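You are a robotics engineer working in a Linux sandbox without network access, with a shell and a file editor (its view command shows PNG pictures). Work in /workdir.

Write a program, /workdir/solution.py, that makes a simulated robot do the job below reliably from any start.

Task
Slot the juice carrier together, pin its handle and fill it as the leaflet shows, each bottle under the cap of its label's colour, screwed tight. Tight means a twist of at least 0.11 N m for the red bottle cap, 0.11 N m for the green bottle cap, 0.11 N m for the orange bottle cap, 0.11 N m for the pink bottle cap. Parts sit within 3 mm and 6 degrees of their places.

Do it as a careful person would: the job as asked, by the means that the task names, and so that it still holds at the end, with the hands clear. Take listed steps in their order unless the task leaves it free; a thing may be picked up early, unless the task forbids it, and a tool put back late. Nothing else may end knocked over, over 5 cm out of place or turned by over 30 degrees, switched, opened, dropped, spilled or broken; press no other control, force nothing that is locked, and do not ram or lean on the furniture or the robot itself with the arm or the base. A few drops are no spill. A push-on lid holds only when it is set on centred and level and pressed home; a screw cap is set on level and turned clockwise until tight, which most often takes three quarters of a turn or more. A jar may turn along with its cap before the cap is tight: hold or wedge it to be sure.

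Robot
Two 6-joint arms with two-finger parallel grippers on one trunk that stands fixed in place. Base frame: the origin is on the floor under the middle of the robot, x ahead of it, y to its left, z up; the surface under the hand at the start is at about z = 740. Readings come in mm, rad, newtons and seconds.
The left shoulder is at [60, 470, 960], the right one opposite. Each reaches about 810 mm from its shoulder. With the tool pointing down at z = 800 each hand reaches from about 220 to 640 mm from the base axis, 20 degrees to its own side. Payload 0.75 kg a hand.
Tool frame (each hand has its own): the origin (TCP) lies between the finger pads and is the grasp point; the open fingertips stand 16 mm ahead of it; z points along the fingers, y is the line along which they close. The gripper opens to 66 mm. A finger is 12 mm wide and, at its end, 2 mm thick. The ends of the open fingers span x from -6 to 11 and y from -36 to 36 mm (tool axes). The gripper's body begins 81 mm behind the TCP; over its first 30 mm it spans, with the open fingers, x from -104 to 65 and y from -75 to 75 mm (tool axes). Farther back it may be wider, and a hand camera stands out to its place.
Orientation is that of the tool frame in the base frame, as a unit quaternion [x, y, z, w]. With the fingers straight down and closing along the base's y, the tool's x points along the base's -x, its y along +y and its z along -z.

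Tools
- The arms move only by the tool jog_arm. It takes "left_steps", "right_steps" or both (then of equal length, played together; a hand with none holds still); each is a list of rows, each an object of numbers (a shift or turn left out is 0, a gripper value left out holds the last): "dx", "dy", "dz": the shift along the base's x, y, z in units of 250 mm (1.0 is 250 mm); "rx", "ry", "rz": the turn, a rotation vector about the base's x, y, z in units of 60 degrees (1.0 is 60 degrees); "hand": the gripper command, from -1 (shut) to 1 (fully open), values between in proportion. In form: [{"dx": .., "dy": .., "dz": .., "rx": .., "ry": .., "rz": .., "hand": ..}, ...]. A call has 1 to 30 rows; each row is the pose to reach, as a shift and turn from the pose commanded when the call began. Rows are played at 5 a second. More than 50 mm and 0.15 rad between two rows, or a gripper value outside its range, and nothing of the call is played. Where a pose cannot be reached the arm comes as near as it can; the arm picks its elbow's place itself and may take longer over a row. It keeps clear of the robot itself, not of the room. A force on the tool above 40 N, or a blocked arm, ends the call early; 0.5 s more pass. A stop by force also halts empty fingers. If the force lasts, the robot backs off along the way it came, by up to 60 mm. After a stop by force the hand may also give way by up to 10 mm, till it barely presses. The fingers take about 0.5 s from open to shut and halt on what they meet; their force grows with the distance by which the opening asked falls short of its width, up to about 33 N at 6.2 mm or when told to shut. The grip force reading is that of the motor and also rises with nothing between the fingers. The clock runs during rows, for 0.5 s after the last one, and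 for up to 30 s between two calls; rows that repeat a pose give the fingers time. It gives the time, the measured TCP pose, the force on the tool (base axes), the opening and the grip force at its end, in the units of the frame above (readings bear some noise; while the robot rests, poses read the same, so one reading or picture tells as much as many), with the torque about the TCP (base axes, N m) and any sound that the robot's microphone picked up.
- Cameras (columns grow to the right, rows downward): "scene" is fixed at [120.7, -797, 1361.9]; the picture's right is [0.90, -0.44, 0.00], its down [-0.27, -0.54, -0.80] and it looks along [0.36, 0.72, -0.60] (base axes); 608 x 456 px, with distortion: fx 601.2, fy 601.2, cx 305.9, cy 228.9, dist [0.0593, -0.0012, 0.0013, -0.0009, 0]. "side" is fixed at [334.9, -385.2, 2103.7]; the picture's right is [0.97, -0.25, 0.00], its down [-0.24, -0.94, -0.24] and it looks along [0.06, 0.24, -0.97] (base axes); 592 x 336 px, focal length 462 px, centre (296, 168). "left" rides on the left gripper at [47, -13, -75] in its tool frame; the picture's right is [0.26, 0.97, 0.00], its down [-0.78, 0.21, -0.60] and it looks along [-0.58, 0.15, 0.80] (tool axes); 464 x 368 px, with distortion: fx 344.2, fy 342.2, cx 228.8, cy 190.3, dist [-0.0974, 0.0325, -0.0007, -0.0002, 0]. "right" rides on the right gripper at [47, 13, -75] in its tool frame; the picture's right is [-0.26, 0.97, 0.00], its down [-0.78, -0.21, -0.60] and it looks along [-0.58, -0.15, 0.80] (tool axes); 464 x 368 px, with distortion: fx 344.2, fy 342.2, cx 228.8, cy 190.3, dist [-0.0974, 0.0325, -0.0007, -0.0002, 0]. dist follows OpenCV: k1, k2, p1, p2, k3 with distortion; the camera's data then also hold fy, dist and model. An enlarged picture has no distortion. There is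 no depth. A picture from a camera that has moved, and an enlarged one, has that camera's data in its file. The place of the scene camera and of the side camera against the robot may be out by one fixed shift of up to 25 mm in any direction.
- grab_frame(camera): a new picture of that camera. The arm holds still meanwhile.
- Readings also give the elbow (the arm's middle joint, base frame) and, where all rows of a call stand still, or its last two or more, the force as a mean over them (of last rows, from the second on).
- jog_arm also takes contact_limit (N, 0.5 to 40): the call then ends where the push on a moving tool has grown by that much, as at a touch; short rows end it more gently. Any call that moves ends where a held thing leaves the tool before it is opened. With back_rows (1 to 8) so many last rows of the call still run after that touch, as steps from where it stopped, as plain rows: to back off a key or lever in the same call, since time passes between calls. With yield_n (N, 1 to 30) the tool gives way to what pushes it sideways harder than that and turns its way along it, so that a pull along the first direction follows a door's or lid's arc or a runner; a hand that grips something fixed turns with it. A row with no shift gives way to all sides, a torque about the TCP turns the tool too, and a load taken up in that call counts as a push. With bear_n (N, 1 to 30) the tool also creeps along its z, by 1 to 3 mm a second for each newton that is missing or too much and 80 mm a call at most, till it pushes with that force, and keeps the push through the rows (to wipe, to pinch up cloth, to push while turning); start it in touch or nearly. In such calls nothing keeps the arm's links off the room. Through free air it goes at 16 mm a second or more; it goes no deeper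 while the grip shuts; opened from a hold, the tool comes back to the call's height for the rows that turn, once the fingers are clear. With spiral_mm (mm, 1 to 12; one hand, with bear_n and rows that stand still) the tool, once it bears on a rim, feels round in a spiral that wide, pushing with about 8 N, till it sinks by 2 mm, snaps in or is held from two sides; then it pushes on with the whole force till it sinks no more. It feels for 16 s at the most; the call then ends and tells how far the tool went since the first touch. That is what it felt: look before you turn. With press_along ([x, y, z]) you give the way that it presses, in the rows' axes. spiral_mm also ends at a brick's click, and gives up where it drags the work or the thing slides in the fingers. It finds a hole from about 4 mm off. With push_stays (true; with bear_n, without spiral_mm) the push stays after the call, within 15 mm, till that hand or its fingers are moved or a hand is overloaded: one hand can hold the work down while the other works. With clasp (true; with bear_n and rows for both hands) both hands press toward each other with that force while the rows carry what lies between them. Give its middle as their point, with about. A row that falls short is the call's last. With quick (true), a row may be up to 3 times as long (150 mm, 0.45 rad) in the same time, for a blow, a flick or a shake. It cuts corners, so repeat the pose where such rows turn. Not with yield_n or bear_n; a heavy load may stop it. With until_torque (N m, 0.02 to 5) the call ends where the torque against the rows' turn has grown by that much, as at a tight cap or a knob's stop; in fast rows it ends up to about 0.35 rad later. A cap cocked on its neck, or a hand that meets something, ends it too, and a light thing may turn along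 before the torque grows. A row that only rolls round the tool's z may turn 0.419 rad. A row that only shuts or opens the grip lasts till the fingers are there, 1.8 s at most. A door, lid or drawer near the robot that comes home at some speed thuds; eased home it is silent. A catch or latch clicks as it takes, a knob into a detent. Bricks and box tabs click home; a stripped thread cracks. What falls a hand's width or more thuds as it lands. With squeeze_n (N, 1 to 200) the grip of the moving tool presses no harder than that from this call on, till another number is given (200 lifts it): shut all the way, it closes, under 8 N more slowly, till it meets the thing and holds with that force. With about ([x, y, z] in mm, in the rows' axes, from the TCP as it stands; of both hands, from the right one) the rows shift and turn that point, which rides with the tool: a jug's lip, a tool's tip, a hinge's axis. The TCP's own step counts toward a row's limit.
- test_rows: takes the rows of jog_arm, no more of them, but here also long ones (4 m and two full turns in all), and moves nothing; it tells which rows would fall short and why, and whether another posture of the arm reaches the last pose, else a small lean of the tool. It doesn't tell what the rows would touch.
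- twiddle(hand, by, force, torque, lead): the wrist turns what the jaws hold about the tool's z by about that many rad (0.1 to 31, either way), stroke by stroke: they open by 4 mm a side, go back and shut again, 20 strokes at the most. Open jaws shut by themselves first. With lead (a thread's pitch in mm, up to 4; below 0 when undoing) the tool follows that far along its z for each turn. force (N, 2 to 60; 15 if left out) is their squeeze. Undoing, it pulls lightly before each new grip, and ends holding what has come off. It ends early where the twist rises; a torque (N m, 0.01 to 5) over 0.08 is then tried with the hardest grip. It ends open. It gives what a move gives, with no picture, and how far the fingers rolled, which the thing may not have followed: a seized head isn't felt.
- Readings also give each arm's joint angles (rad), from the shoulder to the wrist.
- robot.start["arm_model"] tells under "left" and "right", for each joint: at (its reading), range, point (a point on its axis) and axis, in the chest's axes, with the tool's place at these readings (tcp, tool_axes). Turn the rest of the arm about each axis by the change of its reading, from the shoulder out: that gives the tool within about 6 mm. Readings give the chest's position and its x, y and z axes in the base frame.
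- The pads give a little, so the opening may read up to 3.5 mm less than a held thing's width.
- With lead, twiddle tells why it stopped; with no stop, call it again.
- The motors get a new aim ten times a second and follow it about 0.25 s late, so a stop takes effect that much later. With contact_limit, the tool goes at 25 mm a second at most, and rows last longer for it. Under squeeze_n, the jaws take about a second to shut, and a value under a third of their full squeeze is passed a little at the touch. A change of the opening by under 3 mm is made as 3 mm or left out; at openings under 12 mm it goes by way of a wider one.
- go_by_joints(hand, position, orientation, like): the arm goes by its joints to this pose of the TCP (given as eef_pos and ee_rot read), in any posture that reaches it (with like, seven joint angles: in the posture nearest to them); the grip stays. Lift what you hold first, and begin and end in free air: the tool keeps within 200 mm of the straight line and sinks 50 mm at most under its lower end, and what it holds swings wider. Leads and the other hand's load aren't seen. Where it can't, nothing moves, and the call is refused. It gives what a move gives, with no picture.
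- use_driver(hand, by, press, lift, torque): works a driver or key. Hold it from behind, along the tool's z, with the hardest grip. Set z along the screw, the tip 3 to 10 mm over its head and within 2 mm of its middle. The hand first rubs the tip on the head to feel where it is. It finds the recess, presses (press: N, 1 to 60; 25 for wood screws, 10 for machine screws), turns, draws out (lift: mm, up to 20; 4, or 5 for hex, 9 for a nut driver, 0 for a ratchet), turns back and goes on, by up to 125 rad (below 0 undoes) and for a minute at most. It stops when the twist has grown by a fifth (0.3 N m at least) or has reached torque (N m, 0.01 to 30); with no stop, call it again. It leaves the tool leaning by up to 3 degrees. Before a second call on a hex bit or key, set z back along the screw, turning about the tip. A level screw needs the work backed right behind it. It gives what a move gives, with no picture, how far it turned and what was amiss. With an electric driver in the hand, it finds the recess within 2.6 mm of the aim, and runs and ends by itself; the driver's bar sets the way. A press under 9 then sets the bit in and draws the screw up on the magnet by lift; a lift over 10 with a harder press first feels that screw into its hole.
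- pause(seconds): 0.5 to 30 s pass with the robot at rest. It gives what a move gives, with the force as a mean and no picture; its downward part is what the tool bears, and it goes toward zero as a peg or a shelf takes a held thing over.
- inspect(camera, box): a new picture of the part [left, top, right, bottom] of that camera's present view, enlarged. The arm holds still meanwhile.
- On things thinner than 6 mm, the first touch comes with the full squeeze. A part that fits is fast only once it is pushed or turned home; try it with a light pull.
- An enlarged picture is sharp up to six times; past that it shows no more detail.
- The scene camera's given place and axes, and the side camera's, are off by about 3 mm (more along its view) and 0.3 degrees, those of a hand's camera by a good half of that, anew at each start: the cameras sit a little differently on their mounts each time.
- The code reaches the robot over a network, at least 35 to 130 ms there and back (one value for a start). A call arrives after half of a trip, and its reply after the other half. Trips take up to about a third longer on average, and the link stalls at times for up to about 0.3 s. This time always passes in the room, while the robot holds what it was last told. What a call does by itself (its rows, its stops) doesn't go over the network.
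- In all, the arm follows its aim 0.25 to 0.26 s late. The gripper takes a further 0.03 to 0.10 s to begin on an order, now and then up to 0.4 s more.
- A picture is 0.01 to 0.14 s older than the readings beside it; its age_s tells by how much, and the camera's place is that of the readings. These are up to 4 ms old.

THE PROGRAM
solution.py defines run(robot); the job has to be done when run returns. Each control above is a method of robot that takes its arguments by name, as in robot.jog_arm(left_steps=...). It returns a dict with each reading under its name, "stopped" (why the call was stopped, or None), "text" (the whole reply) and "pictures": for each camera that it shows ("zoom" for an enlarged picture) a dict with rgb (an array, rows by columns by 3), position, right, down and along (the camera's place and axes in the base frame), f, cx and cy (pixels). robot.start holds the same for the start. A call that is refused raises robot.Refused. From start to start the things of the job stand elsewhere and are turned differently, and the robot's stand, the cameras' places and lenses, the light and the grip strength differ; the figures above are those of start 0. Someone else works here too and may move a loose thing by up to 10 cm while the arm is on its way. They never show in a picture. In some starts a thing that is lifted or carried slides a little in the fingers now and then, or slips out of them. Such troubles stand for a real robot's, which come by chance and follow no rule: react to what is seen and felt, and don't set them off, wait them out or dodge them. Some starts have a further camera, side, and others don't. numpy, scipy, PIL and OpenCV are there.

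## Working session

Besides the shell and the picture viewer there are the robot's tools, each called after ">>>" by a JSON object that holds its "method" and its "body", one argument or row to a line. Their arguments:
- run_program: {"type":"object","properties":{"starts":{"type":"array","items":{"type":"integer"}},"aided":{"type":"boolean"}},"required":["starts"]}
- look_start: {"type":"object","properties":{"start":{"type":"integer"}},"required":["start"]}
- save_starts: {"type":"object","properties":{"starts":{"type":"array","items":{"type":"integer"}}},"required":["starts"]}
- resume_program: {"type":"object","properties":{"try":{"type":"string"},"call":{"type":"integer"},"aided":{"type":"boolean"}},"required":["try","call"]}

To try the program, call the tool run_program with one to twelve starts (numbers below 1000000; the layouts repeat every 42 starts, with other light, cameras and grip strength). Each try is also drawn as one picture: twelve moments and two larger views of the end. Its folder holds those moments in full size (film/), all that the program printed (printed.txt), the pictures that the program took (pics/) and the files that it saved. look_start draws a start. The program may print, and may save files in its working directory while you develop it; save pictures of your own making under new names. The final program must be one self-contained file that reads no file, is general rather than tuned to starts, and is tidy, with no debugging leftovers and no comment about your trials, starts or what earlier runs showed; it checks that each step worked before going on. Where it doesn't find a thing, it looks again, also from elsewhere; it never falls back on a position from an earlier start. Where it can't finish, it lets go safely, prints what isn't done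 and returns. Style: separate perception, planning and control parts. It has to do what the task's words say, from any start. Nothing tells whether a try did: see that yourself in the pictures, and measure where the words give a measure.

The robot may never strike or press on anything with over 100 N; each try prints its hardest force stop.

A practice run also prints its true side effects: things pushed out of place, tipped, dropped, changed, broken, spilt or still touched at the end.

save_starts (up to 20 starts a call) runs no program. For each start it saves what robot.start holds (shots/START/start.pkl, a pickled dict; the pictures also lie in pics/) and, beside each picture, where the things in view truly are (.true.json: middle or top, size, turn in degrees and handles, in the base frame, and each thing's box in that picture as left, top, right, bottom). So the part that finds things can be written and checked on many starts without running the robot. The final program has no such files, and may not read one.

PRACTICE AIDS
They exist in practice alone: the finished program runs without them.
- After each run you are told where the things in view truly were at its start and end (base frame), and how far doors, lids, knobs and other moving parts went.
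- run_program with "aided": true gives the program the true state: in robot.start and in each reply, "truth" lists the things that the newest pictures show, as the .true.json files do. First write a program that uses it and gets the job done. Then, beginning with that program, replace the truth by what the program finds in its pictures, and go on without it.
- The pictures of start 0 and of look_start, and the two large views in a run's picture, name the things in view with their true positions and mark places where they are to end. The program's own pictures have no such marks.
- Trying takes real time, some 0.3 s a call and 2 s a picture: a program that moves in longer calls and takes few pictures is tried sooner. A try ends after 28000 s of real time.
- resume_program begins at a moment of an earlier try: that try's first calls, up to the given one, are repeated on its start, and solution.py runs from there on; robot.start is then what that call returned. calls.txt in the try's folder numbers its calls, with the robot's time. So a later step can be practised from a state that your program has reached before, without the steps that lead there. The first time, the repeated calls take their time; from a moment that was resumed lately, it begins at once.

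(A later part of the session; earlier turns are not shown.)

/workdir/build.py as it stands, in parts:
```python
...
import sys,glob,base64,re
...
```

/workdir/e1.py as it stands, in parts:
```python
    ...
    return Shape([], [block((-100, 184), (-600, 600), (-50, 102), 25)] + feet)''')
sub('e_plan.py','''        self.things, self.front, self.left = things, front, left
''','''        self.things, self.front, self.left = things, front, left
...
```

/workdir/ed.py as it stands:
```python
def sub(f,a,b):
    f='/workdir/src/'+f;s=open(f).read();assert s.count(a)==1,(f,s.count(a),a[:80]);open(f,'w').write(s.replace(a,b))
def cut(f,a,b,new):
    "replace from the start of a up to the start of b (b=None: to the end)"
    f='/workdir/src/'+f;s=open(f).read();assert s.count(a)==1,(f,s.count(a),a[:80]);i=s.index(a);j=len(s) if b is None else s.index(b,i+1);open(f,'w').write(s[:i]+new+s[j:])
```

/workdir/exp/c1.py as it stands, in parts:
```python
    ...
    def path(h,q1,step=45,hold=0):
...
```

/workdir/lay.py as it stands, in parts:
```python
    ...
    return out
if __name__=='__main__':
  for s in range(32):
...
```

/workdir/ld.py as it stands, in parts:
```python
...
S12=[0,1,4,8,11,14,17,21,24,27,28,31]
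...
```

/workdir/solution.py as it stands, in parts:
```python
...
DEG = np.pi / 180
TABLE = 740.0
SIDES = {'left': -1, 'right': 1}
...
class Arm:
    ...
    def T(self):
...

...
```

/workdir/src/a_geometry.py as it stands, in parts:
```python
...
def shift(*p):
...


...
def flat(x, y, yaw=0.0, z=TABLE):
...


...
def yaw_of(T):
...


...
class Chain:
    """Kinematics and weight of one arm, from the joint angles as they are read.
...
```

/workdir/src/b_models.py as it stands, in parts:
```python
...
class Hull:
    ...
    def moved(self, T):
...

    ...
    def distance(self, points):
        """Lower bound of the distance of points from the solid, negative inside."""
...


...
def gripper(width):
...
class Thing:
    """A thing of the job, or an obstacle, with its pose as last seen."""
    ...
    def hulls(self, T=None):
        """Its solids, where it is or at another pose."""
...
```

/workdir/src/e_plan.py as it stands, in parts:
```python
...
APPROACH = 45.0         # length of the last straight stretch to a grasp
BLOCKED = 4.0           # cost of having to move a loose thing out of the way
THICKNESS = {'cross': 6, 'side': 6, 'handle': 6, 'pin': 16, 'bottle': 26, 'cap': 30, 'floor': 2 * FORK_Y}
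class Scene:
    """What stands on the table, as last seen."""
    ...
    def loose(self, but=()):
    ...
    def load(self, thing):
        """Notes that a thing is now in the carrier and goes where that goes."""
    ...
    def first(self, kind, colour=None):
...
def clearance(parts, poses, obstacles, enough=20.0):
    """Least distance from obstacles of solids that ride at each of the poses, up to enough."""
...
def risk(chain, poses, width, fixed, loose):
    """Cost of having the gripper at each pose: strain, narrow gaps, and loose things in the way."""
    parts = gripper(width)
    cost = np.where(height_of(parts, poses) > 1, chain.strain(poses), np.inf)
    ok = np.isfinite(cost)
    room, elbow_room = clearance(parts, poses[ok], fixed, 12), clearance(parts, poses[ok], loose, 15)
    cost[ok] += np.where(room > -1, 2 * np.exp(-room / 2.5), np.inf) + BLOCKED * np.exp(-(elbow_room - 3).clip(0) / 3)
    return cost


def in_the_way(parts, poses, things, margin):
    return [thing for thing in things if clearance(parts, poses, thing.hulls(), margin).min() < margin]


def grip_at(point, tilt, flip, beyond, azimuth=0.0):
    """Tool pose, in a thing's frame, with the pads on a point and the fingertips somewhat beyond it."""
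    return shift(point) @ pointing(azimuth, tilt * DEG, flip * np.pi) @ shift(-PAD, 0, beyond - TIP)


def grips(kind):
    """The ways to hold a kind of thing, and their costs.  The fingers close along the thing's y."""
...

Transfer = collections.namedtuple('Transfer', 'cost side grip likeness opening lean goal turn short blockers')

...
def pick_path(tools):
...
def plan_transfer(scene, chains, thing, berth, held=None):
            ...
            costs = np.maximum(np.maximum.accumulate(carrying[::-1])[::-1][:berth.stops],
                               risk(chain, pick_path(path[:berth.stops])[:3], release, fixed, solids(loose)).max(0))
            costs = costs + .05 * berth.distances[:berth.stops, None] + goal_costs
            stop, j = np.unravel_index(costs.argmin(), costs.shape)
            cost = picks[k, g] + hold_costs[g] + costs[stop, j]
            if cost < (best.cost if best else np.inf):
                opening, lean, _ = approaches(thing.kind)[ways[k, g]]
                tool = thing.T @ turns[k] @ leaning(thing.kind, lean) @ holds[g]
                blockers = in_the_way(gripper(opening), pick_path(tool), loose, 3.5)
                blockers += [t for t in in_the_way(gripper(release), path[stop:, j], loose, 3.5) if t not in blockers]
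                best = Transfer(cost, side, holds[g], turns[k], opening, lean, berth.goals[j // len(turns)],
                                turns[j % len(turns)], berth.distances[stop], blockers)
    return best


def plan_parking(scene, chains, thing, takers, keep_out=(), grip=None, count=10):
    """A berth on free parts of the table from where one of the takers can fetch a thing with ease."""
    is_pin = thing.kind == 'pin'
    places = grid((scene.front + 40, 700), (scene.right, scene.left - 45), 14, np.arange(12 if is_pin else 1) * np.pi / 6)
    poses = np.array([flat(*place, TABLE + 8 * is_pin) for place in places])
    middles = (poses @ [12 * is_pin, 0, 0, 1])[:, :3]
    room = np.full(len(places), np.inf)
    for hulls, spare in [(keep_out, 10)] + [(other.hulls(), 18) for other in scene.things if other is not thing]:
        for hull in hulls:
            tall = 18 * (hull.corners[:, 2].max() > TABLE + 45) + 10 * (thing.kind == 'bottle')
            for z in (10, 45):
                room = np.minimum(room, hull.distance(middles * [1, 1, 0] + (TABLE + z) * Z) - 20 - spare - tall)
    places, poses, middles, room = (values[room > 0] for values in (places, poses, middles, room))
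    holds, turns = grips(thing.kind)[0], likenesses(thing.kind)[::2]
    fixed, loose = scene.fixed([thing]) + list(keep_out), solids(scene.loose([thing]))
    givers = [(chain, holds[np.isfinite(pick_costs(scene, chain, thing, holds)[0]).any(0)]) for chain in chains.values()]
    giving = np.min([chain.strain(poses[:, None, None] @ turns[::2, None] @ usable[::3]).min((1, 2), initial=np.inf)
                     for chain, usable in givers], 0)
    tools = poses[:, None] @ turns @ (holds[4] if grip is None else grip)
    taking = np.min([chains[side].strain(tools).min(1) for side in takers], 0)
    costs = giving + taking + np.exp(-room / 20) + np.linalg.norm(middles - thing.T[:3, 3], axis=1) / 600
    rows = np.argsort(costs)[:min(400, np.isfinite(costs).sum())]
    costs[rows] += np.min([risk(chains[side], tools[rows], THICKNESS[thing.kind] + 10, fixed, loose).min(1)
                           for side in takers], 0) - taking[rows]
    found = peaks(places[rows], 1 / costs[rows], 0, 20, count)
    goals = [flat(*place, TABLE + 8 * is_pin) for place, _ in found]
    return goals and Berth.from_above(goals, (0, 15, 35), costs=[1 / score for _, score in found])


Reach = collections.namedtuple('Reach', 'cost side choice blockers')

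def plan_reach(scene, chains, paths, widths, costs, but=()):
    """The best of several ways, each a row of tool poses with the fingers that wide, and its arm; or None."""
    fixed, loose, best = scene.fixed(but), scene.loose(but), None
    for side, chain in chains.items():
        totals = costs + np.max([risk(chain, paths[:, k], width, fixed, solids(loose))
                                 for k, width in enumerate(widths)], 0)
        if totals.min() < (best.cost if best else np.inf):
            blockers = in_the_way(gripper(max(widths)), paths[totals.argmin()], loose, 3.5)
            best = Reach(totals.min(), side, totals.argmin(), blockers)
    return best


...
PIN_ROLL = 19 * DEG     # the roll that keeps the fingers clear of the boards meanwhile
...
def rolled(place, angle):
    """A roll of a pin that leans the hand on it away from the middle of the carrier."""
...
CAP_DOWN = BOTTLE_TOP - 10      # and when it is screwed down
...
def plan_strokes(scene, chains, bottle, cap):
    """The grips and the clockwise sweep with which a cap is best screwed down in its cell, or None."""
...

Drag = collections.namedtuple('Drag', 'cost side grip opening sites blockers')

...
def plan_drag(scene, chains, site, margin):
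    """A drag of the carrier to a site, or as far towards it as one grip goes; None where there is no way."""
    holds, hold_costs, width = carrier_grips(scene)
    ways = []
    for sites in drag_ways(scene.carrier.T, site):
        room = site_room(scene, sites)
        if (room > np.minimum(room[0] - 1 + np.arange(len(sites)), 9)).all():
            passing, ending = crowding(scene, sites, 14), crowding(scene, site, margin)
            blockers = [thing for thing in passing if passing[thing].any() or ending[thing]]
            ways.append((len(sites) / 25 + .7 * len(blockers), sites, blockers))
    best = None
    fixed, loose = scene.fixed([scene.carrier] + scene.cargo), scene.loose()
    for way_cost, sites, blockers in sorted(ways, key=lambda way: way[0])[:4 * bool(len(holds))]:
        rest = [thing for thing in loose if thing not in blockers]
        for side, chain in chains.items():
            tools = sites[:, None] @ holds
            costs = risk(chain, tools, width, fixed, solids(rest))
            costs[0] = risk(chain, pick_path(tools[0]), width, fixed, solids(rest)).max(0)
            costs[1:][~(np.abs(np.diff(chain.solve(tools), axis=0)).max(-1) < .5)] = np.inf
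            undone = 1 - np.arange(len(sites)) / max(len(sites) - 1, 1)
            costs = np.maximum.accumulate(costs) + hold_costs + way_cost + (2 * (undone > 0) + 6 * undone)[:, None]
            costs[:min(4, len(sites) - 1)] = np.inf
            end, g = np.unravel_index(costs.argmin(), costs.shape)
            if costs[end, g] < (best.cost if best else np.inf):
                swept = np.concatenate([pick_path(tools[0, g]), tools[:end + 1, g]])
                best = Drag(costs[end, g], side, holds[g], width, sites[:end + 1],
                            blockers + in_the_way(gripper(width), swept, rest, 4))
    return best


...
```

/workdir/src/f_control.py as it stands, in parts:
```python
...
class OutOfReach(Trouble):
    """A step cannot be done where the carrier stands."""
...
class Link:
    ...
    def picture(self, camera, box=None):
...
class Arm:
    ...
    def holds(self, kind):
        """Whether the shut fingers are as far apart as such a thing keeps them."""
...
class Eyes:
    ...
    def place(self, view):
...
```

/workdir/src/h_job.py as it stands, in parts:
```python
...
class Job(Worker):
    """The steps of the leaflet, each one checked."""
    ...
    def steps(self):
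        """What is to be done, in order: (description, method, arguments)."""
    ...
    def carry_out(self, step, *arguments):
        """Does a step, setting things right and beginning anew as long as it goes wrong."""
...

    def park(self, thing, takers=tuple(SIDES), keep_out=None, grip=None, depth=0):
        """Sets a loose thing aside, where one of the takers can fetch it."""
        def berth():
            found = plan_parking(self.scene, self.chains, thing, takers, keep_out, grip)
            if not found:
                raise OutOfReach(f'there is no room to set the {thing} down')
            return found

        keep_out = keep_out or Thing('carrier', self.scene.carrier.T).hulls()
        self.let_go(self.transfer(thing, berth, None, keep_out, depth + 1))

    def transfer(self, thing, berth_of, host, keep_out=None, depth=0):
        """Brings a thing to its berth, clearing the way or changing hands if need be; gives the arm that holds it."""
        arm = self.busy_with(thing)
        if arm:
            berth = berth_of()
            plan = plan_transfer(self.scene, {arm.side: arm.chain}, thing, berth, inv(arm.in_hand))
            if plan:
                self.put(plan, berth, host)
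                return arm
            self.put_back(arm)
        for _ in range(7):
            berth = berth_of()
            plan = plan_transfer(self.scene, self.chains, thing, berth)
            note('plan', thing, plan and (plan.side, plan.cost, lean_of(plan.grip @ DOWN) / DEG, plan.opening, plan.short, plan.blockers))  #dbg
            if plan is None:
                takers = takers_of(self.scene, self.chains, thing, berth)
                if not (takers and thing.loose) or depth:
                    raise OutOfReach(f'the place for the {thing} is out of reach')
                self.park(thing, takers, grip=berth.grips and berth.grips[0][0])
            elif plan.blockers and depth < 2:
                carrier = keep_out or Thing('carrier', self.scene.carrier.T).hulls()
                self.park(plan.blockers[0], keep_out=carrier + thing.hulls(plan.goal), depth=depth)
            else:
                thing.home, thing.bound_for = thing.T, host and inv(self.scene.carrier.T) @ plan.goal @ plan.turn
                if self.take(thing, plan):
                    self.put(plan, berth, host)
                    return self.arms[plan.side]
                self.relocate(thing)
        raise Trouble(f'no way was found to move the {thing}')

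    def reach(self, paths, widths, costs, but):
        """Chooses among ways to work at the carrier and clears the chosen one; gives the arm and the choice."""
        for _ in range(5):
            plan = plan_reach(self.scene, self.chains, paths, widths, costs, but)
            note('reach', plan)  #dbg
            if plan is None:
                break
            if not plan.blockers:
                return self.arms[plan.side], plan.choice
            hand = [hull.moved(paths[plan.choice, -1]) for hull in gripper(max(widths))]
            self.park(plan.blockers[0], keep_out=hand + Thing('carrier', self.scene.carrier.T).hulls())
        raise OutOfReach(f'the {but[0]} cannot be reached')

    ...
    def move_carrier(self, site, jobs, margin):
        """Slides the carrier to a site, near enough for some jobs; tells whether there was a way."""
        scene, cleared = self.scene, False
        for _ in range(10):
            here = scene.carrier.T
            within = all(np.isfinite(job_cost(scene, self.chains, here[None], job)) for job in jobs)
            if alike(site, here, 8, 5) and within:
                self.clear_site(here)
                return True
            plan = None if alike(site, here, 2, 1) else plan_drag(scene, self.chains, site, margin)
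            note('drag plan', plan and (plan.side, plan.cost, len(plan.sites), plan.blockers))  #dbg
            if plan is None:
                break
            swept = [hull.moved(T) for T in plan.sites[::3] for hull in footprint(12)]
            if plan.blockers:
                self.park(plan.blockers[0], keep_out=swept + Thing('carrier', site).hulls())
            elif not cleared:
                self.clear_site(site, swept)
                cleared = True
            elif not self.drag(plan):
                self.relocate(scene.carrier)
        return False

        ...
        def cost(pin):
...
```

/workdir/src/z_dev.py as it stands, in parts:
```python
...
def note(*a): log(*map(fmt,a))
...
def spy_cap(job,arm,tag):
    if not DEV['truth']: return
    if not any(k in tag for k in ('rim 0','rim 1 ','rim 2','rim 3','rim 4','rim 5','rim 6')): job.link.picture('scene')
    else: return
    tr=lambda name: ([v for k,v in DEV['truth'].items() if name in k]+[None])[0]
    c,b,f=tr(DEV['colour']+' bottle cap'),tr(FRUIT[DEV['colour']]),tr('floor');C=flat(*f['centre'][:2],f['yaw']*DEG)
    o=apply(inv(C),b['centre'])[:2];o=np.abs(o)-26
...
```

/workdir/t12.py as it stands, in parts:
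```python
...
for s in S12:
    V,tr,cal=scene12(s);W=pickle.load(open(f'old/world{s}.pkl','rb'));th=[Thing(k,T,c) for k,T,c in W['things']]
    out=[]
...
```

```bash
cd /workdir && cat > t5.py <<'E'
from dbg import *
import builtins,time,traceback
builtins.note=lambda *a:None;builtins.dump=lambda *a,**k:None;builtins.DEV={'n':0};builtins.traceback=traceback
from h_job import *
def P(*a): print(*a,end=' ',flush=True)
def world(s):
    W=pickle.load(open(f'old/world{s}.pkl','rb'));th=[Thing(k,T,c) for k,T,c in W['things']]+[Thing('stand',flat(0,0))]
    return Scene(th,*W['table']),{h:Chain(h,W['errors'][h]) for h in SIDES}
class A:
    def __init__(s,side,ch): s.side=side;s.chain=ch;s.held=None
class Dry(Job):
    def __init__(s,sc,ch): s.scene=sc;s.ch=ch;s.arms={h:A(h,ch[h]) for h in ch};s.busy=None;s.n=0
    chains=property(lambda s:s.ch)
    def survey(s): pass
    def refresh(s): pass
    def relocate(s,t): pass
    def retire(s): pass
    def recover(s,t,a): P('!!',repr(t));Job.recover(s,t,a)
    def take(s,t,plan): s.arms[plan.side].held=t;t.T=t.T@plan.likeness;return True
    def put(s,plan,berth,host):
        t=s.arms[plan.side].held;t.T=plan.goal@plan.turn;s.n+=not host
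        P(('%s%.1f' if host else '(%s %%s%%.1f)'%t)%(plan.side[0],plan.cost)+'B'*len(plan.blockers))
    def let_go(s,arm): arm.held=None
    def drag(s,plan): s.n+=1;s.scene.move_carrier(plan.sites[-1]);T=plan.sites[-1];P('=>[%d %d %d]%s%.1f'%(*T[:2,3],yaw_of(T)/DEG,plan.side[0],plan.cost));return True
    def misfit(s,part,place):
        part.k=getattr(part,'k',0)+1
        return np.array([-13,0,0,.3,0,0])*[part.k<2,1,1,part.k<3,1,1]*(part.kind=='pin')
    def squeeze(s,arm,pin,place,choice,above): pin.T=s.scene.carrier.T@place@rolled(place,PIN_ROLL);P('<%s>'%arm.side[0]);return above
    def roll(s,arm,*a): P('<%s>'%arm.side[0])
    def view_cap(s,colour):
        b,c=s.scene.first('bottle',colour),s.scene.first('cap',colour);c.T=b.T@shift(0,0,CAP_DOWN);plan=plan_strokes(s.scene,s.chains,b,c)
        if plan is None: raise OutOfReach('turn')
        return None,plan,b.T,c.T
    def run_down(s,arm,plan,*a): P('%s%.1fw%.0f'%(plan.side[0],plan.cost,plan.sweep/DEG))
    def tighten_cap(s,c): pass
    def centre_bottle(s,*a): pass
if __name__=='__main__':
  for s in (map(int,sys.argv[1:]) if sys.argv[1:] else S12):
    j=Dry(*world(s));t0=time.time();T=j.scene.carrier.T;P(s,'[%d %d %d]'%(*T[:2,3],yaw_of(T)/DEG))
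    for d,*step in j.steps():
        if 'reach' in d: P('|')
        try: j.carry_out(*step)
        except Trouble as e: P('FAILED',d,e);break
    print('extra',j.n,'%.0fs'%(time.time()-t0))
E
export OMP_NUM_THREADS=1 OPENBLAS_NUM_THREADS=1; (python t5.py 0 1 4 8 11 14 > /tmp/a.txt 2>&1 &  python t5.py 17 21 24 27 28 31 > /tmp/b.txt 2>&1; wait); cat /tmp/a.txt /tmp/b.txt
```

```text
0 [425 -112 -86] | =>[374 -100 -86]r0.5 l1.5 r2.2 r2.6 l2.5 l3.8 l1.2 | l1.4 <l> <r> | r5.8 (red bottle r1.0) <r> <r> | =>[390 -148 -131]r0.5 r0.8 r0.5 r0.5 r0.7 r1.6 r2.6w45 r1.4 r2.6w40 r1.9 r2.5w50 r1.5 r2.5w40 extra 3 35s
1 [560 22 174] | (pink bottle r1.5) (green cap r1.9) =>[406 28 174]l1.5 l1.1 l0.8 l0.6 l2.4 l3.4 l1.2 | =>[390 -20 -140]r1.4 l1.2 <l> <l> | !! OutOfReach('the place for the pin is out of reach') =>[438 -4 -155]r0.8 l2.0 <r> <l> | (orange bottle r2.0) (pink bottle r2.0) =>[406 -4 -170]r0.7 r1.1 r0.7 (red bottle r2.7) l0.6 (green bottle r3.2) l0.6 r2.2 r2.6w45 r1.9 r2.6w35 l3.1 l2.5w45 r2.5 l2.6w40 extra 10 57s
4 [536 85 -171] | =>[491 92 -171]l0.9 l1.2 l0.9 l0.6 l2.3 l3.4 l0.7 | (red bottle r1.7) =>[507 60 -155]l7.7 =>[507 60 -96]r2.4 l1.8 <l> <l> | (orange bottle r0.9) r4.9 <r> <r> | (green bottle l1.2) =>[379 44 173]r3.1 r0.7 r1.9 l1.0 l0.5 r2.0 r2.5w50 r1.7 r2.6w35 (red cap r2.1) l2.0 l2.4w45 (green cap r1.7) l1.9 l2.5w40 extra 9 46s
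8 [477 -44 -86] | =>[403 -36 168]r1.3 l2.3 l1.3 l0.8 l2.4 l3.9 l1.1 | =>[419 -84 -56]r1.4 r1.1 <l> <r> | r4.8 <r> <r> | =>[435 -180 -131]r0.9 r0.6 r0.5 r1.3 r0.6 (orange cap l2.3) r1.5 r2.7w35 r2.8 r2.6w40 r1.5 r2.5w45 l4.5 r2.4w40 extra 4 34s
11 [370 48 -91] | l0.7 l0.7 l0.8 l2.5 l3.3 l0.4 | (pin r3.3) l2.2 <l> <l> | (pin l7.8) r3.5 <r> <r> | (red bottle r1.9) =>[296 -84 -106]r1.2 r0.5 r0.5 r0.7 l1.2 r1.9 r2.6w35 r2.2 r2.5w40 r1.5 r2.4w45 r1.5 r2.5w40 extra 4 38s
14 [573 -92 -116] | (pink cap l1.9) (pin l2.3) =>[431 -4 -176]r1.4 l1.5 l1.0 l0.8 l2.4 l4.6 l1.8 | =>[447 -36 -86]r1.4 l1.4 <l> <l> | =>[447 -20 -161]r1.1 l1.3 <r> <l> | (pink bottle r1.4) (red cap r3.4) =>[447 -164 -146]r1.2 r0.6 r0.5 r1.1 r0.5 r2.0 r2.7w35 (pink cap l2.0) r1.5 r2.6w40 r2.3 r3.0w40 r1.4 r2.5w40 extra 9 38s
17 [490 -137 -92] | (orange bottle r1.5) =>[349 -132 -92]r0.9 l1.8 r2.3 r2.9 l2.6 l4.5 l2.3 | r2.2 <l> <r> | =>[397 -148 -47]r0.5 (pin r4.2) (orange bottle r0.8) r1.4 <r> <r> | =>[413 -196 27]r0.7 r0.5 r1.3 r0.5 r0.5 r1.6 r2.4w45 r1.4 r2.6w35 r2.1 r2.3w45 r1.4 r2.6w40 extra 6 31s
21 [391 -102 -93] | r1.6 r1.9 r1.9 l2.5 l4.5 l1.5 | =>[392 -132 -78]r0.4 r2.9 <l> <r> | (pin r2.7) (red bottle r0.9) r1.5 <r> <r> | =>[376 -116 -123]r0.5 r1.3 r0.8 r0.6 r0.6 r1.4 r2.7w35 r1.5 r2.5w40 r1.5 r2.4w45 r1.5 r2.6w35 extra 4 52s
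24 [415 -60 -162] | =>[436 -52 -72]r1.0 l1.5 r2.9 !! OutOfReach('the place for the cross is out of reach') =>[340 -68 92]r1.9 l0.8 l2.8 l3.8 l0.8 | r2.8 <r> <r> | l2.6 <l> <l> | =>[356 -100 62]r0.5 r0.5 r0.8 r0.6 r0.6 r1.6 r2.4w45 r1.4 r2.6w35 r2.4 r2.4w50 r1.7 r2.7w35 extra 3 49s
27 [430 80 -95] | l0.8 l0.8 l0.8 l2.3 l3.3 l0.5 | (pin l1.3) l1.4 <l> <l> | (pin r1.7) r1.3 <r> <r> | =>[343 108 -35]l0.9 (orange bottle r2.1) l0.7 l1.9 r0.9 r0.8 l1.7 l2.3w50 l2.8 l2.6w35 r1.9 l2.5w45 l1.9 l2.7w40 extra 4 39s
28 [433 53 9] | l0.9 l0.9 l0.9 l2.6 l3.3 l0.6 | r3.7 <l> <r> | (orange bottle r1.2) =>[390 -4 -50]l0.9 (pin l4.2) r2.1 <r> <r> | =>[374 28 -20]l0.7 (orange bottle r3.6) l0.5 (pink bottle r4.2) l0.6 r0.6 r0.7 (orange cap r2.9) l2.2 l2.4w45 l1.8 l2.6w35 r1.5 r2.5w50 r1.5 r2.6w40 extra 7 48s
31 [490 -96 -93] | (pin r1.8) =>[387 -100 -78]r0.8 l2.0 r2.7 r3.0 l2.5 l3.7 l1.2 | r2.0 <l> <r> | (red bottle r1.0) (red bottle r1.0) (red bottle r1.0) (red bottle r1.0) (red bottle r1.0) (red bottle r1.0) (red bottle r1.0) !! Trouble('no way was found to move the pin') (red bottle r1.0) (red bottle r1.0) (red bottle r1.0) (red bottle r1.0) (red bottle r1.0) (red bottle r1.0) (red bottle r1.0) !! Trouble('no way was found to move the pin') (red bottle r1.0) (red bottle r1.0) (red bottle r1.0) (red bottle r1.0) (red bottle r1.0) (red bottle r1.0) (red bottle r1.0) !! Trouble('no way was found to move the pin') (red bottle r1.0) (red bottle r1.0) (red bottle r1.0) (red bottle r1.0) (red bottle r1.0) (red bottle r1.0) (red bottle r1.0) !! Trouble('no way was found to move the pin') (red bottle r1.0) (red bottle r1.0) (red bottle r1.0) (red bottle r1.0) (red bottle r1.0) (red bottle r1.0) (red bottle r1.0) FAILED pushing pin 2 home no way was found to move the pin extra 37 37s
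```

```bash
cd /workdir && cat > /tmp/e4.py <<'E'
import sys;sys.path[:0]=['/workdir']
from ed import *
P='e_plan.py'
sub(P,"'cost side grip likeness opening lean goal turn short blockers'","'cost side grip likeness opening lean goal turn short sweeps'")
cut(P,"                blockers = in_the_way(gripper(opening), pick_path(tool)","    return best","""                sweeps = [(opening, pick_path(tool)), (release, path[stop:, j]), (release, pick_path(path[stop, j]))]
                best = Transfer(cost, side, holds[g], turns[k], opening, lean, berth.goals[j // len(turns)],
                                turns[j % len(turns)], berth.distances[stop], sweeps)
""")
cut(P,"def in_the_way","def grip_at",'''def in_the_way(sweeps, things):
    """The things that the hand comes too near to; a sweep is an opening of the fingers and a row of tool poses."""
    return [thing for thing in things
            if any(clearance(gripper(width), poses, thing.hulls(), ROOM).min() < ROOM for width, poses in sweeps)]


def swept_by(sweeps):
    return [hull.moved(T) for width, poses in sweeps for hull in gripper(width) for T in poses[[0, -1]]]


''')
sub(P,"    cost[ok] += np.where(room > -1, 2 * np.exp(-room / 2.5), np.inf) + BLOCKED * np.exp(-(elbow_room - 3).clip(0) / 3)",
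"    cost[ok] += np.where(room > -1, 2 * np.exp(-room / 2.5), np.inf) + BLOCKED * np.exp((ROOM - elbow_room).clip(None, 0) / 2.5)")
sub(P,"BLOCKED = 4.0 ","ROOM = 5.0              # what the hand keeps between itself and loose things\nBLOCKED = 4.0 ")
sub(P,"'cost side choice blockers'","'cost side choice sweeps'")
sub(P,'''            blockers = in_the_way(gripper(max(widths)), paths[totals.argmin()], loose, 3.5)
            best = Reach(totals.min(), side, totals.argmin(), blockers)''','''            best = Reach(totals.min(), side, totals.argmin(), [(max(widths), paths[totals.argmin()])])''')
sub(P,"'cost side grip opening sites blockers'","'cost side grip opening sites blockers sweeps'")
cut(P,"                swept = np.concatenate([pick_path(tools[0, g])","    return best","""                sweeps = [(width, pick_path(tools[0, g])), (width, tools[:end + 1, g])]
                best = Drag(costs[end, g], side, holds[g], width, sites[:end + 1], blockers + in_the_way(sweeps, rest), sweeps)
""")
H='h_job.py'
sub(H,"plan.opening, plan.short, plan.blockers))","plan.opening, plan.short, in_the_way(plan.sweeps, self.scene.loose([thing]))))")
sub(H,'''                self.park(thing, takers, grip=berth.grips and berth.grips[0][0])
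            elif plan.blockers and depth < 2:
                carrier = keep_out or Thing('carrier', self.scene.carrier.T).hulls()
                self.park(plan.blockers[0], keep_out=carrier + thing.hulls(plan.goal), depth=depth)
            else:
''','''                self.park(thing, takers, grip=berth.grips and berth.grips[0][0])
            elif depth > 1 or not self.make_way(plan.sweeps, [thing], keep_out, depth):
''')
sub(H,'''    def transfer(self, thing''','''    def make_way(self, sweeps, but, keep_out=None, depth=0):
        """Sets aside one loose thing that is in the hand's way; tells whether there was any."""
        blockers = in_the_way(sweeps, self.scene.loose(but))
        if blockers:
            keep_out = keep_out or Thing('carrier', self.scene.carrier.T).hulls()
            self.park(blockers[0], keep_out=keep_out, sweeps=sweeps, depth=depth)
        return bool(blockers)

    def transfer(self, thing''')
sub(H,"def park(self, thing, takers=tuple(SIDES), keep_out=None, grip=None, depth=0):","def park(self, thing, takers=tuple(SIDES), keep_out=None, sweeps=(), grip=None, depth=0):")
sub(H,"found = plan_parking(self.scene, self.chains, thing, takers, keep_out, grip)","found = plan_parking(self.scene, self.chains, thing, takers, keep_out, sweeps, grip)")
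cut(H,"            if not plan.blockers:\n","        raise OutOfReach(f'the {but[0]}","""            if not self.make_way(plan.sweeps, but):
                return self.arms[plan.side], plan.choice
""")
sub(H,"note('reach', plan)","note('reach', plan and plan[:3])")
sub(H,"self.park(plan.blockers[0], keep_out=swept + Thing('carrier', site).hulls())","self.park(plan.blockers[0], keep_out=swept + Thing('carrier', site).hulls(), sweeps=plan.sweeps)")
sub(P,"def plan_parking(scene, chains, thing, takers, keep_out=(), grip=None, count=10):","def plan_parking(scene, chains, thing, takers, keep_out=(), sweeps=(), grip=None, count=10):")
sub(P,'''    places, poses, middles, room = (values''','''    for hull in swept_by(sweeps):
        for z in np.arange(10, thing.shape.corners[:, 2].max() + 15, 20):
            room = np.minimum(room, hull.distance(middles * [1, 1, 0] + (TABLE + z) * Z) - 38)
    places, poses, middles, room = (values''')
sub(P,"for T in poses[[0, -1]]]","for T in poses[::max(2, len(poses) // 4)]]")
sub('z_dev.py',"    if not any(k in tag for k in ('rim 0','rim 1 ','rim 2','rim 3','rim 4','rim 5','rim 6')): job.link.picture('scene')\n    else: return\n","    if 'rim' in tag or 'nudged' in tag: return\n    if 'view' not in tag: job.link.picture('scene')\n")
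E
python /tmp/e4.py; sed -i "s/+'B'\*len(plan.blockers))/)/" t5.py
export OMP_NUM_THREADS=1 OPENBLAS_NUM_THREADS=1; (python t5.py 0 1 4 8 11 14 > /tmp/a.txt 2>&1 &  python t5.py 17 21 24 27 28 31 > /tmp/b.txt 2>&1; wait); cat /tmp/a.txt /tmp/b.txt
```

```text
0 [425 -112 -86] | =>[374 -100 -86]r0.5 l1.5 r2.2 r2.6 l2.5 l3.8 l1.2 | l1.4 <l> <r> | (red bottle r0.8) r2.6 <r> <r> | =>[390 -148 -131]r0.5 r0.8 r0.5 r0.5 r0.7 r1.6 r2.6w45 r1.4 r2.6w40 r1.9 r2.5w50 r1.5 r2.5w40 extra 3 34s
1 [560 22 174] | (pink bottle r1.5) (green cap r1.9) =>[406 28 174]l1.5 l1.1 l0.8 l0.6 l2.4 l3.4 l1.2 | =>[390 -20 -140]r1.4 l1.2 <l> <l> | !! OutOfReach('the place for the pin is out of reach') =>[438 -4 -155]r0.8 l2.0 <r> <l> | (orange bottle r2.0) (pink bottle r2.0) =>[406 -4 -170]r0.7 r1.1 r0.7 (red bottle r2.7) l0.6 (green bottle r3.2) l0.6 r2.2 r2.6w45 r1.9 r2.6w35 l3.1 l2.5w45 r2.5 l2.6w40 extra 10 52s
4 [536 85 -171] | =>[491 92 -171]l0.9 l1.2 l0.9 l0.6 l2.3 l3.4 l0.7 | (red bottle r1.7) =>[507 60 -155]l7.7 =>[507 60 -96]r2.4 l1.8 <l> <l> | (orange bottle r1.4) r3.4 <r> <r> | (green bottle l1.2) =>[379 44 173]r3.1 r0.7 r1.9 l1.0 l0.5 r2.0 r2.5w50 r1.7 r2.6w35 (red cap r2.1) l2.0 l2.4w45 (green cap r1.7) l1.9 l2.5w40 extra 9 45s
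8 [477 -44 -86] | =>[403 -36 168]r1.3 l2.3 l1.3 l0.8 l2.4 l3.9 l1.1 | =>[419 -84 -56]r1.4 r1.1 <l> <r> | r4.8 <r> <r> | =>[435 -180 -131]r0.9 r0.6 r0.5 r1.3 r0.6 (orange cap l2.3) r1.5 r2.7w35 r2.8 r2.6w40 r1.5 r2.5w45 l4.5 r2.4w40 extra 4 32s
11 [370 48 -91] | l0.7 l0.7 l0.8 l2.5 l3.3 l0.4 | (pin r3.3) l2.2 <l> <l> | (pin l7.8) r3.5 <r> <r> | (red bottle r1.9) =>[296 -84 -106]r1.2 r0.5 r0.5 r0.7 l1.2 r1.9 r2.6w35 r2.2 r2.5w40 r1.5 r2.4w45 r1.5 r2.5w40 extra 4 37s
14 [573 -92 -116] | (pink cap l1.9) (pin l2.3) =>[431 -4 -176]r1.4 l1.5 l1.0 l0.8 l2.4 l4.6 l1.8 | =>[447 -36 -86]r1.4 l1.4 <l> <l> | =>[447 -20 -161]r1.1 l1.3 <r> <l> | (pink bottle r1.4) (red cap r3.4) =>[447 -164 -146]r1.2 r0.6 r0.5 r1.1 r0.5 r2.0 r2.7w35 (pink cap l2.0) r1.5 r2.6w40 r2.3 r3.0w40 r1.4 r2.5w40 extra 9 35s
17 [490 -137 -92] | (orange bottle r1.5) =>[349 -132 -92]r0.9 l1.8 r2.3 r2.9 l2.6 l4.5 l2.3 | (orange bottle l0.8) r2.3 <l> <r> | =>[397 -148 -47]r0.5 (pin r4.3) r1.0 <r> <r> | =>[413 -196 27]r0.7 r1.4 r1.3 r0.5 r0.5 r1.6 r2.4w45 r1.4 r2.6w35 r2.1 r2.3w45 r1.4 r2.6w40 extra 6 29s
21 [391 -102 -93] | r1.6 r1.9 r1.9 l2.5 l4.5 l1.5 | =>[392 -132 -78]r0.4 r2.9 <l> <r> | (pin r2.7) (red bottle r1.5) r1.4 <r> <r> | =>[376 -116 -123]r0.5 r1.3 r0.8 r0.7 r0.6 r1.4 r2.7w35 r1.5 r2.5w40 r1.5 r2.4w45 r1.5 r2.6w35 extra 4 45s
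24 [415 -60 -162] | =>[436 -52 -72]r1.0 l1.5 r2.9 !! OutOfReach('the place for the cross is out of reach') =>[340 -68 92]r1.9 l0.8 l2.8 l3.8 l0.8 | r2.9 <r> <r> | l2.6 <l> <l> | =>[356 -100 62]r0.5 r0.5 r0.8 r0.6 r0.6 r1.6 r2.4w45 r1.4 r2.6w35 r2.4 r2.4w50 r1.7 r2.7w35 extra 3 47s
27 [430 80 -95] | l0.8 l0.8 l0.8 l2.3 l3.3 l0.5 | (pin l1.3) l1.4 <l> <l> | (pin r1.7) r1.3 <r> <r> | =>[343 108 -35]l0.9 (orange bottle r2.1) l0.7 l1.9 r0.9 r0.8 l1.7 l2.3w50 l2.8 l2.6w35 r1.9 l2.5w45 l1.9 l2.7w40 extra 4 37s
28 [433 53 9] | l0.9 l0.9 l0.9 l2.6 l3.3 l0.6 | r3.7 <l> <r> | (orange bottle r1.2) =>[390 -4 -50]l0.9 (pin l4.2) r2.1 <r> <r> | =>[374 28 -20]l0.7 (orange bottle r3.6) l0.5 (pink bottle r4.2) l0.6 r0.6 r0.7 (orange cap r2.9) l2.2 l2.4w45 l1.8 l2.6w35 r1.5 r2.5w50 r1.5 r2.6w40 extra 7 45s
31 [490 -96 -93] | (pin r1.8) =>[387 -100 -78]r0.8 l2.0 r2.7 r3.0 l2.5 l3.7 l1.2 | r2.0 <l> <r> | (red bottle r1.4) r3.3 <r> <r> | =>[403 -132 -138]r0.7 r0.6 r0.5 r0.6 r2.4 r1.6 r2.6w50 r1.7 r2.4w40 r2.4 r2.7w35 r1.4 r2.5w40 extra 4 28s
```

```bash
cd /workdir && python build.py dev
```

```text
(no output)
```

>>> {"method": "run_program", "body": {
  "starts": [1,14,21,24,28,31],
  "aided": true
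}}

```text
start 1: the program ran to its end; ended at 1723 s after 1349 calls; force stops 0; side effects: ca apple is still touched; picture: runs/029_start1/film.png
truly, at the start (base frame, mm): carrier floor middle [565.0, 24.0, 762.0], turned 175.0 degrees; cross board middle [441.0, 222.0, 775.0], turned -88.0 degrees; cross board middle [475.0, 223.0, 775.0], turned -88.0 degrees; cross board middle [509.0, 224.0, 775.0], turned -88.0 degrees; side board middle [543.0, 225.0, 770.0], turned -88.0 degrees; side board middle [577.0, 227.0, 770.0], turned -88.0 degrees; handle board middle [611.0, 228.0, 814.0], turned -88.0 degrees; locking pin middle [357.0, 299.0, 748.0], turned -111.0 degrees; locking pin middle [309.0, 201.0, 748.0], turned 138.0 degrees; pomegranate juice bottle middle [485.0, -231.0, 788.0], turned 14.0 degrees; apple juice bottle middle [616.0, -128.0, 788.0], turned -133.0 degrees; orange juice bottle middle [439.0, -137.0, 788.0], turned 79.0 degrees; raspberry juice bottle middle [306.0, 40.0, 788.0], turned -117.0 degrees; red bottle cap middle [324.0, -164.0, 747.0], turned -6.0 degrees; green bottle cap middle [385.0, 4.0, 747.0], turned 106.0 degrees; orange bottle cap middle [666.0, -252.0, 747.0], turned 138.0 degrees
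truly, at the end (base frame, mm): carrier floor middle [397.0, -109.0, 762.0], turned -114.0 degrees; cross board middle [418.0, -62.0, 778.0], turned -24.0 degrees; cross board middle [396.0, -110.0, 778.0], turned -24.0 degrees; cross board middle [375.0, -157.0, 778.0], turned -24.0 degrees; side board middle [349.0, -89.0, 782.0], turned 66.0 degrees; side board middle [444.0, -131.0, 782.0], turned 66.0 degrees; handle board middle [396.0, -110.0, 826.0], turned 66.0 degrees; locking pin middle [355.0, -183.0, 771.0], turned -114.0 degrees; locking pin middle [423.0, -29.0, 771.0], turned -115.0 degrees; pomegranate juice bottle middle [385.0, -75.0, 805.0], turned 35.0 degrees; apple juice bottle middle [618.0, -130.0, 811.0], turned -132.0 degrees; orange juice bottle middle [431.0, -95.0, 805.0], turned 122.0 degrees; raspberry juice bottle middle [409.0, -144.0, 805.0], turned -30.0 degrees; red bottle cap middle [294.0, 148.0, 747.0], turned 129.0 degrees; green bottle cap middle [296.0, -105.0, 747.0], turned -165.0 degrees; orange bottle cap middle [666.0, -252.0, 747.0], turned 138.0 degrees
FAILED standing the green bottle in its cell <run_path>.Trouble: there is no clear way for the hand
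== end call 1349 t 1723.4 real 1573

start 14: the program ran to its end; ended at 2890 s after 2027 calls; force stops 0; side effects: none; picture: runs/029_start14/film.png
truly, at the start (base frame, mm): carrier floor middle [569.0, -98.0, 762.0], turned -117.0 degrees; cross board middle [442.0, 193.0, 775.0], turned -90.0 degrees; cross board middle [476.0, 193.0, 775.0], turned -90.0 degrees; cross board middle [510.0, 193.0, 775.0], turned -90.0 degrees; side board middle [544.0, 192.0, 770.0], turned -90.0 degrees; side board middle [578.0, 192.0, 770.0], turned -90.0 degrees; handle board middle [612.0, 192.0, 814.0], turned -90.0 degrees; locking pin middle [368.0, 126.0, 748.0], turned -119.0 degrees; locking pin middle [437.0, 55.0, 748.0], turned -103.0 degrees; pomegranate juice bottle middle [638.0, -273.0, 788.0], turned -170.0 degrees; apple juice bottle middle [509.0, -273.0, 788.0], turned -165.0 degrees; orange juice bottle middle [560.0, -345.0, 788.0], turned -108.0 degrees; raspberry juice bottle middle [444.0, -270.0, 788.0], turned -178.0 degrees; red bottle cap middle [386.0, -202.0, 747.0], turned 39.0 degrees; green bottle cap middle [369.0, -323.0, 747.0], turned 93.0 degrees; orange bottle cap middle [623.0, -350.0, 747.0], turned 163.0 degrees
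truly, at the end (base frame, mm): carrier floor middle [442.0, -176.0, 762.0], turned -146.0 degrees; cross board middle [485.0, -147.0, 778.0], turned -56.0 degrees; cross board middle [442.0, -176.0, 778.0], turned -56.0 degrees; cross board middle [399.0, -205.0, 778.0], turned -56.0 degrees; side board middle [413.0, -133.0, 782.0], turned 34.0 degrees; side board middle [472.0, -219.0, 782.0], turned 34.0 degrees; handle board middle [442.0, -176.0, 826.0], turned 34.0 degrees; locking pin middle [367.0, -216.0, 771.0], turned -145.0 degrees; locking pin middle [505.0, -120.0, 771.0], turned -143.0 degrees; pomegranate juice bottle middle [451.0, -143.0, 805.0], turned 114.0 degrees; apple juice bottle middle [407.0, -171.0, 805.0], turned 71.0 degrees; orange juice bottle middle [481.0, -179.0, 805.0], turned -28.0 degrees; raspberry juice bottle middle [435.0, -212.0, 805.0], turned 82.0 degrees; red bottle cap middle [345.0, -368.0, 747.0], turned 174.0 degrees; green bottle cap middle [369.0, -323.0, 747.0], turned 93.0 degrees; orange bottle cap middle [481.0, -179.0, 848.0], turned 130.0 degrees
FAILED tightening the orange cap <run_path>.Trouble: the orange cap does not get tight
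== end call 2027 t 2890.0 real 2943

start 21: the program ran to its end; ended at 2995 s after 2135 calls; force stops 0; side effects: none; picture: runs/029_start21/film.png
truly, at the start (base frame, mm): carrier floor middle [393.0, -103.0, 762.0], turned -93.0 degrees; cross board middle [295.0, 147.0, 775.0], turned -93.0 degrees; cross board middle [329.0, 145.0, 775.0], turned -93.0 degrees; cross board middle [363.0, 144.0, 775.0], turned -93.0 degrees; side board middle [397.0, 142.0, 770.0], turned -93.0 degrees; side board middle [431.0, 141.0, 770.0], turned -93.0 degrees; handle board middle [465.0, 139.0, 814.0], turned -93.0 degrees; locking pin middle [381.0, -278.0, 748.0], turned 166.0 degrees; locking pin middle [488.0, -267.0, 748.0], turned 117.0 degrees; pomegranate juice bottle middle [322.0, -299.0, 788.0], turned 113.0 degrees; apple juice bottle middle [510.0, -127.0, 788.0], turned 99.0 degrees; orange juice bottle middle [593.0, -74.0, 788.0], turned -58.0 degrees; raspberry juice bottle middle [594.0, -157.0, 788.0], turned -146.0 degrees; red bottle cap middle [262.0, -3.0, 747.0], turned -23.0 degrees; green bottle cap middle [251.0, -221.0, 747.0], turned 54.0 degrees; orange bottle cap middle [487.0, -406.0, 747.0], turned -176.0 degrees
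truly, at the end (base frame, mm): carrier floor middle [381.0, -147.0, 762.0], turned -125.0 degrees; cross board middle [411.0, -105.0, 778.0], turned 145.0 degrees; cross board middle [381.0, -147.0, 778.0], turned 145.0 degrees; cross board middle [350.0, -190.0, 778.0], turned 145.0 degrees; side board middle [338.0, -117.0, 782.0], turned -125.0 degrees; side board middle [423.0, -177.0, 782.0], turned -125.0 degrees; handle board middle [381.0, -148.0, 826.0], turned -125.0 degrees; locking pin middle [421.0, -72.0, 771.0], turned -126.0 degrees; locking pin middle [325.0, -210.0, 771.0], turned -123.0 degrees; pomegranate juice bottle middle [374.0, -110.0, 805.0], turned 101.0 degrees; apple juice bottle middle [344.0, -155.0, 805.0], turned 155.0 degrees; orange juice bottle middle [418.0, -141.0, 805.0], turned -137.0 degrees; raspberry juice bottle middle [386.0, -183.0, 805.0], turned -149.0 degrees; red bottle cap middle [374.0, -110.0, 848.0], turned 146.0 degrees; green bottle cap middle [344.0, -155.0, 849.0], turned -158.0 degrees; orange bottle cap middle [418.0, -141.0, 849.0], turned 92.0 degrees
== end call 2135 t 2995.1 real 3006

start 24: the program ran to its end; ended at 2663 s after 1872 calls; force stops 1, the hardest at 40 N; side effects: none; picture: runs/029_start24/film.png
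truly, at the start (base frame, mm): carrier floor middle [419.0, -63.0, 762.0], turned -162.0 degrees; cross board middle [307.0, 153.0, 775.0], turned -80.0 degrees; cross board middle [340.0, 159.0, 775.0], turned -80.0 degrees; cross board middle [374.0, 165.0, 775.0], turned -80.0 degrees; side board middle [407.0, 171.0, 770.0], turned -80.0 degrees; side board middle [441.0, 177.0, 770.0], turned -80.0 degrees; handle board middle [474.0, 183.0, 814.0], turned -80.0 degrees; locking pin middle [230.0, 120.0, 748.0], turned 163.0 degrees; locking pin middle [234.0, -256.0, 748.0], turned 89.0 degrees; pomegranate juice bottle middle [332.0, -369.0, 788.0], turned 159.0 degrees; apple juice bottle middle [485.0, -310.0, 788.0], turned 9.0 degrees; orange juice bottle middle [527.0, -413.0, 788.0], turned -135.0 degrees; raspberry juice bottle middle [644.0, -300.0, 788.0], turned -100.0 degrees; red bottle cap middle [266.0, -199.0, 747.0], turned 80.0 degrees; green bottle cap middle [210.0, -83.0, 747.0], turned 95.0 degrees; orange bottle cap middle [251.0, -300.0, 747.0], turned 57.0 degrees
truly, at the end (base frame, mm): carrier floor middle [391.0, -150.0, 762.0], turned 33.0 degrees; cross board middle [346.0, -179.0, 778.0], turned 123.0 degrees; cross board middle [390.0, -151.0, 778.0], turned 123.0 degrees; cross board middle [434.0, -123.0, 778.0], turned 123.0 degrees; side board middle [418.0, -195.0, 782.0], turned -147.0 degrees; side board middle [362.0, -107.0, 782.0], turned -147.0 degrees; handle board middle [391.0, -151.0, 826.0], turned -147.0 degrees; locking pin middle [467.0, -113.0, 771.0], turned 34.0 degrees; locking pin middle [325.0, -204.0, 771.0], turned 31.0 degrees; pomegranate juice bottle middle [383.0, -186.0, 805.0], turned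 11.0 degrees; apple juice bottle middle [426.0, -156.0, 805.0], turned 42.0 degrees; orange juice bottle middle [354.0, -149.0, 805.0], turned -177.0 degrees; raspberry juice bottle middle [399.0, -116.0, 805.0], turned -180.0 degrees; red bottle cap middle [266.0, -199.0, 747.0], turned 80.0 degrees; green bottle cap middle [210.0, -83.0, 747.0], turned 95.0 degrees; orange bottle cap middle [354.0, -149.0, 848.0], turned 125.0 degrees
FAILED tightening the orange cap <run_path>.Trouble: the orange cap does not get tight
== end call 1872 t 2662.9 real 2797

start 28: the program ran to its end; ended at 3219 s after 2312 calls; force stops 0; side effects: none; picture: runs/029_start28/film.png
truly, at the start (base frame, mm): carrier floor middle [434.0, 49.0, 762.0], turned 9.0 degrees; cross board middle [284.0, 298.0, 775.0], turned -93.0 degrees; cross board middle [318.0, 296.0, 775.0], turned -93.0 degrees; cross board middle [352.0, 295.0, 775.0], turned -93.0 degrees; side board middle [386.0, 293.0, 770.0], turned -93.0 degrees; side board middle [420.0, 292.0, 770.0], turned -93.0 degrees; handle board middle [454.0, 290.0, 814.0], turned -93.0 degrees; locking pin middle [234.0, 115.0, 748.0], turned 108.0 degrees; locking pin middle [555.0, 178.0, 748.0], turned 3.0 degrees; pomegranate juice bottle middle [387.0, -252.0, 788.0], turned 173.0 degrees; apple juice bottle middle [205.0, -118.0, 788.0], turned -106.0 degrees; orange juice bottle middle [458.0, -75.0, 788.0], turned -9.0 degrees; raspberry juice bottle middle [642.0, -140.0, 788.0], turned 143.0 degrees; red bottle cap middle [353.0, -117.0, 747.0], turned -91.0 degrees; green bottle cap middle [302.0, -188.0, 747.0], turned 83.0 degrees; orange bottle cap middle [567.0, -115.0, 747.0],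 turned -170.0 degrees
truly, at the end (base frame, mm): carrier floor middle [351.0, 57.0, 762.0], turned -33.0 degrees; cross board middle [306.0, 86.0, 778.0], turned 57.0 degrees; cross board middle [350.0, 57.0, 778.0], turned 57.0 degrees; cross board middle [393.0, 29.0, 778.0], turned 57.0 degrees; side board middle [321.0, 14.0, 782.0], turned -33.0 degrees; side board middle [378.0, 101.0, 782.0], turned 147.0 degrees; handle board middle [350.0, 57.0, 826.0], turned -33.0 degrees; locking pin middle [275.0, 95.0, 771.0], turned -34.0 degrees; locking pin middle [415.0, 2.0, 771.0], turned -34.0 degrees; pomegranate juice bottle middle [316.0, 50.0, 805.0], turned -64.0 degrees; apple juice bottle middle [360.0, 22.0, 805.0], turned 131.0 degrees; orange juice bottle middle [337.0, 92.0, 805.0], turned 125.0 degrees; raspberry juice bottle middle [386.0, 63.0, 805.0], turned -160.0 degrees; red bottle cap middle [353.0, -117.0, 747.0], turned -91.0 degrees; green bottle cap middle [302.0, -188.0, 747.0], turned 83.0 degrees; orange bottle cap middle [337.0, 92.0, 848.0], turned 143.0 degrees
FAILED tightening the orange cap <run_path>.Trouble: the orange cap does not get tight
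== end call 2312 t 3218.5 real 3399

start 31: the program ran to its end; ended at 2757 s after 2358 calls; force stops 0; side effects: none; picture: runs/029_start31/film.png
truly, at the start (base frame, mm): carrier floor middle [483.0, -97.0, 762.0], turned -93.0 degrees; cross board middle [343.0, 142.0, 775.0], turned -90.0 degrees; cross board middle [377.0, 143.0, 775.0], turned -90.0 degrees; cross board middle [411.0, 143.0, 775.0], turned -90.0 degrees; side board middle [445.0, 143.0, 770.0], turned -90.0 degrees; side board middle [479.0, 143.0, 770.0], turned -90.0 degrees; handle board middle [513.0, 143.0, 814.0], turned -90.0 degrees; locking pin middle [351.0, -177.0, 748.0], turned -25.0 degrees; locking pin middle [483.0, -240.0, 748.0], turned 118.0 degrees; pomegranate juice bottle middle [532.0, -314.0, 788.0], turned -89.0 degrees; apple juice bottle middle [755.0, -352.0, 788.0], turned 60.0 degrees; orange juice bottle middle [363.0, -379.0, 788.0], turned -64.0 degrees; raspberry juice bottle middle [431.0, -359.0, 788.0], turned -42.0 degrees; red bottle cap middle [696.0, -322.0, 747.0], turned 13.0 degrees; green bottle cap middle [387.0, -276.0, 747.0], turned -78.0 degrees; orange bottle cap middle [618.0, -367.0, 747.0], turned -86.0 degrees
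truly, at the end (base frame, mm): carrier floor middle [421.0, -248.0, 762.0], turned -164.0 degrees; cross board middle [471.0, -233.0, 778.0], turned -74.0 degrees; cross board middle [421.0, -247.0, 778.0], turned 106.0 degrees; cross board middle [371.0, -262.0, 778.0], turned 106.0 degrees; side board middle [407.0, -197.0, 782.0], turned -164.0 degrees; side board middle [436.0, -297.0, 782.0], turned -164.0 degrees; handle board middle [422.0, -248.0, 826.0], turned -164.0 degrees; locking pin middle [499.0, -215.0, 771.0], turned -162.0 degrees; locking pin middle [338.0, -263.0, 771.0], turned -165.0 degrees; pomegranate juice bottle middle [442.0, -218.0, 805.0], turned 131.0 degrees; apple juice bottle middle [390.0, -234.0, 805.0], turned 9.0 degrees; orange juice bottle middle [452.0, -265.0, 805.0], turned -12.0 degrees; raspberry juice bottle middle [404.0, -284.0, 805.0], turned -157.0 degrees; red bottle cap middle [696.0, -322.0, 747.0], turned 13.0 degrees; green bottle cap middle [450.0, -356.0, 747.0], turned 58.0 degrees; orange bottle cap middle [452.0, -265.0, 849.0], turned 59.0 degrees
FAILED screwing the red cap on <run_path>.OutOfReach: there is no room to set the red cap down
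== end call 2358 t 2756.2 real 2859
```

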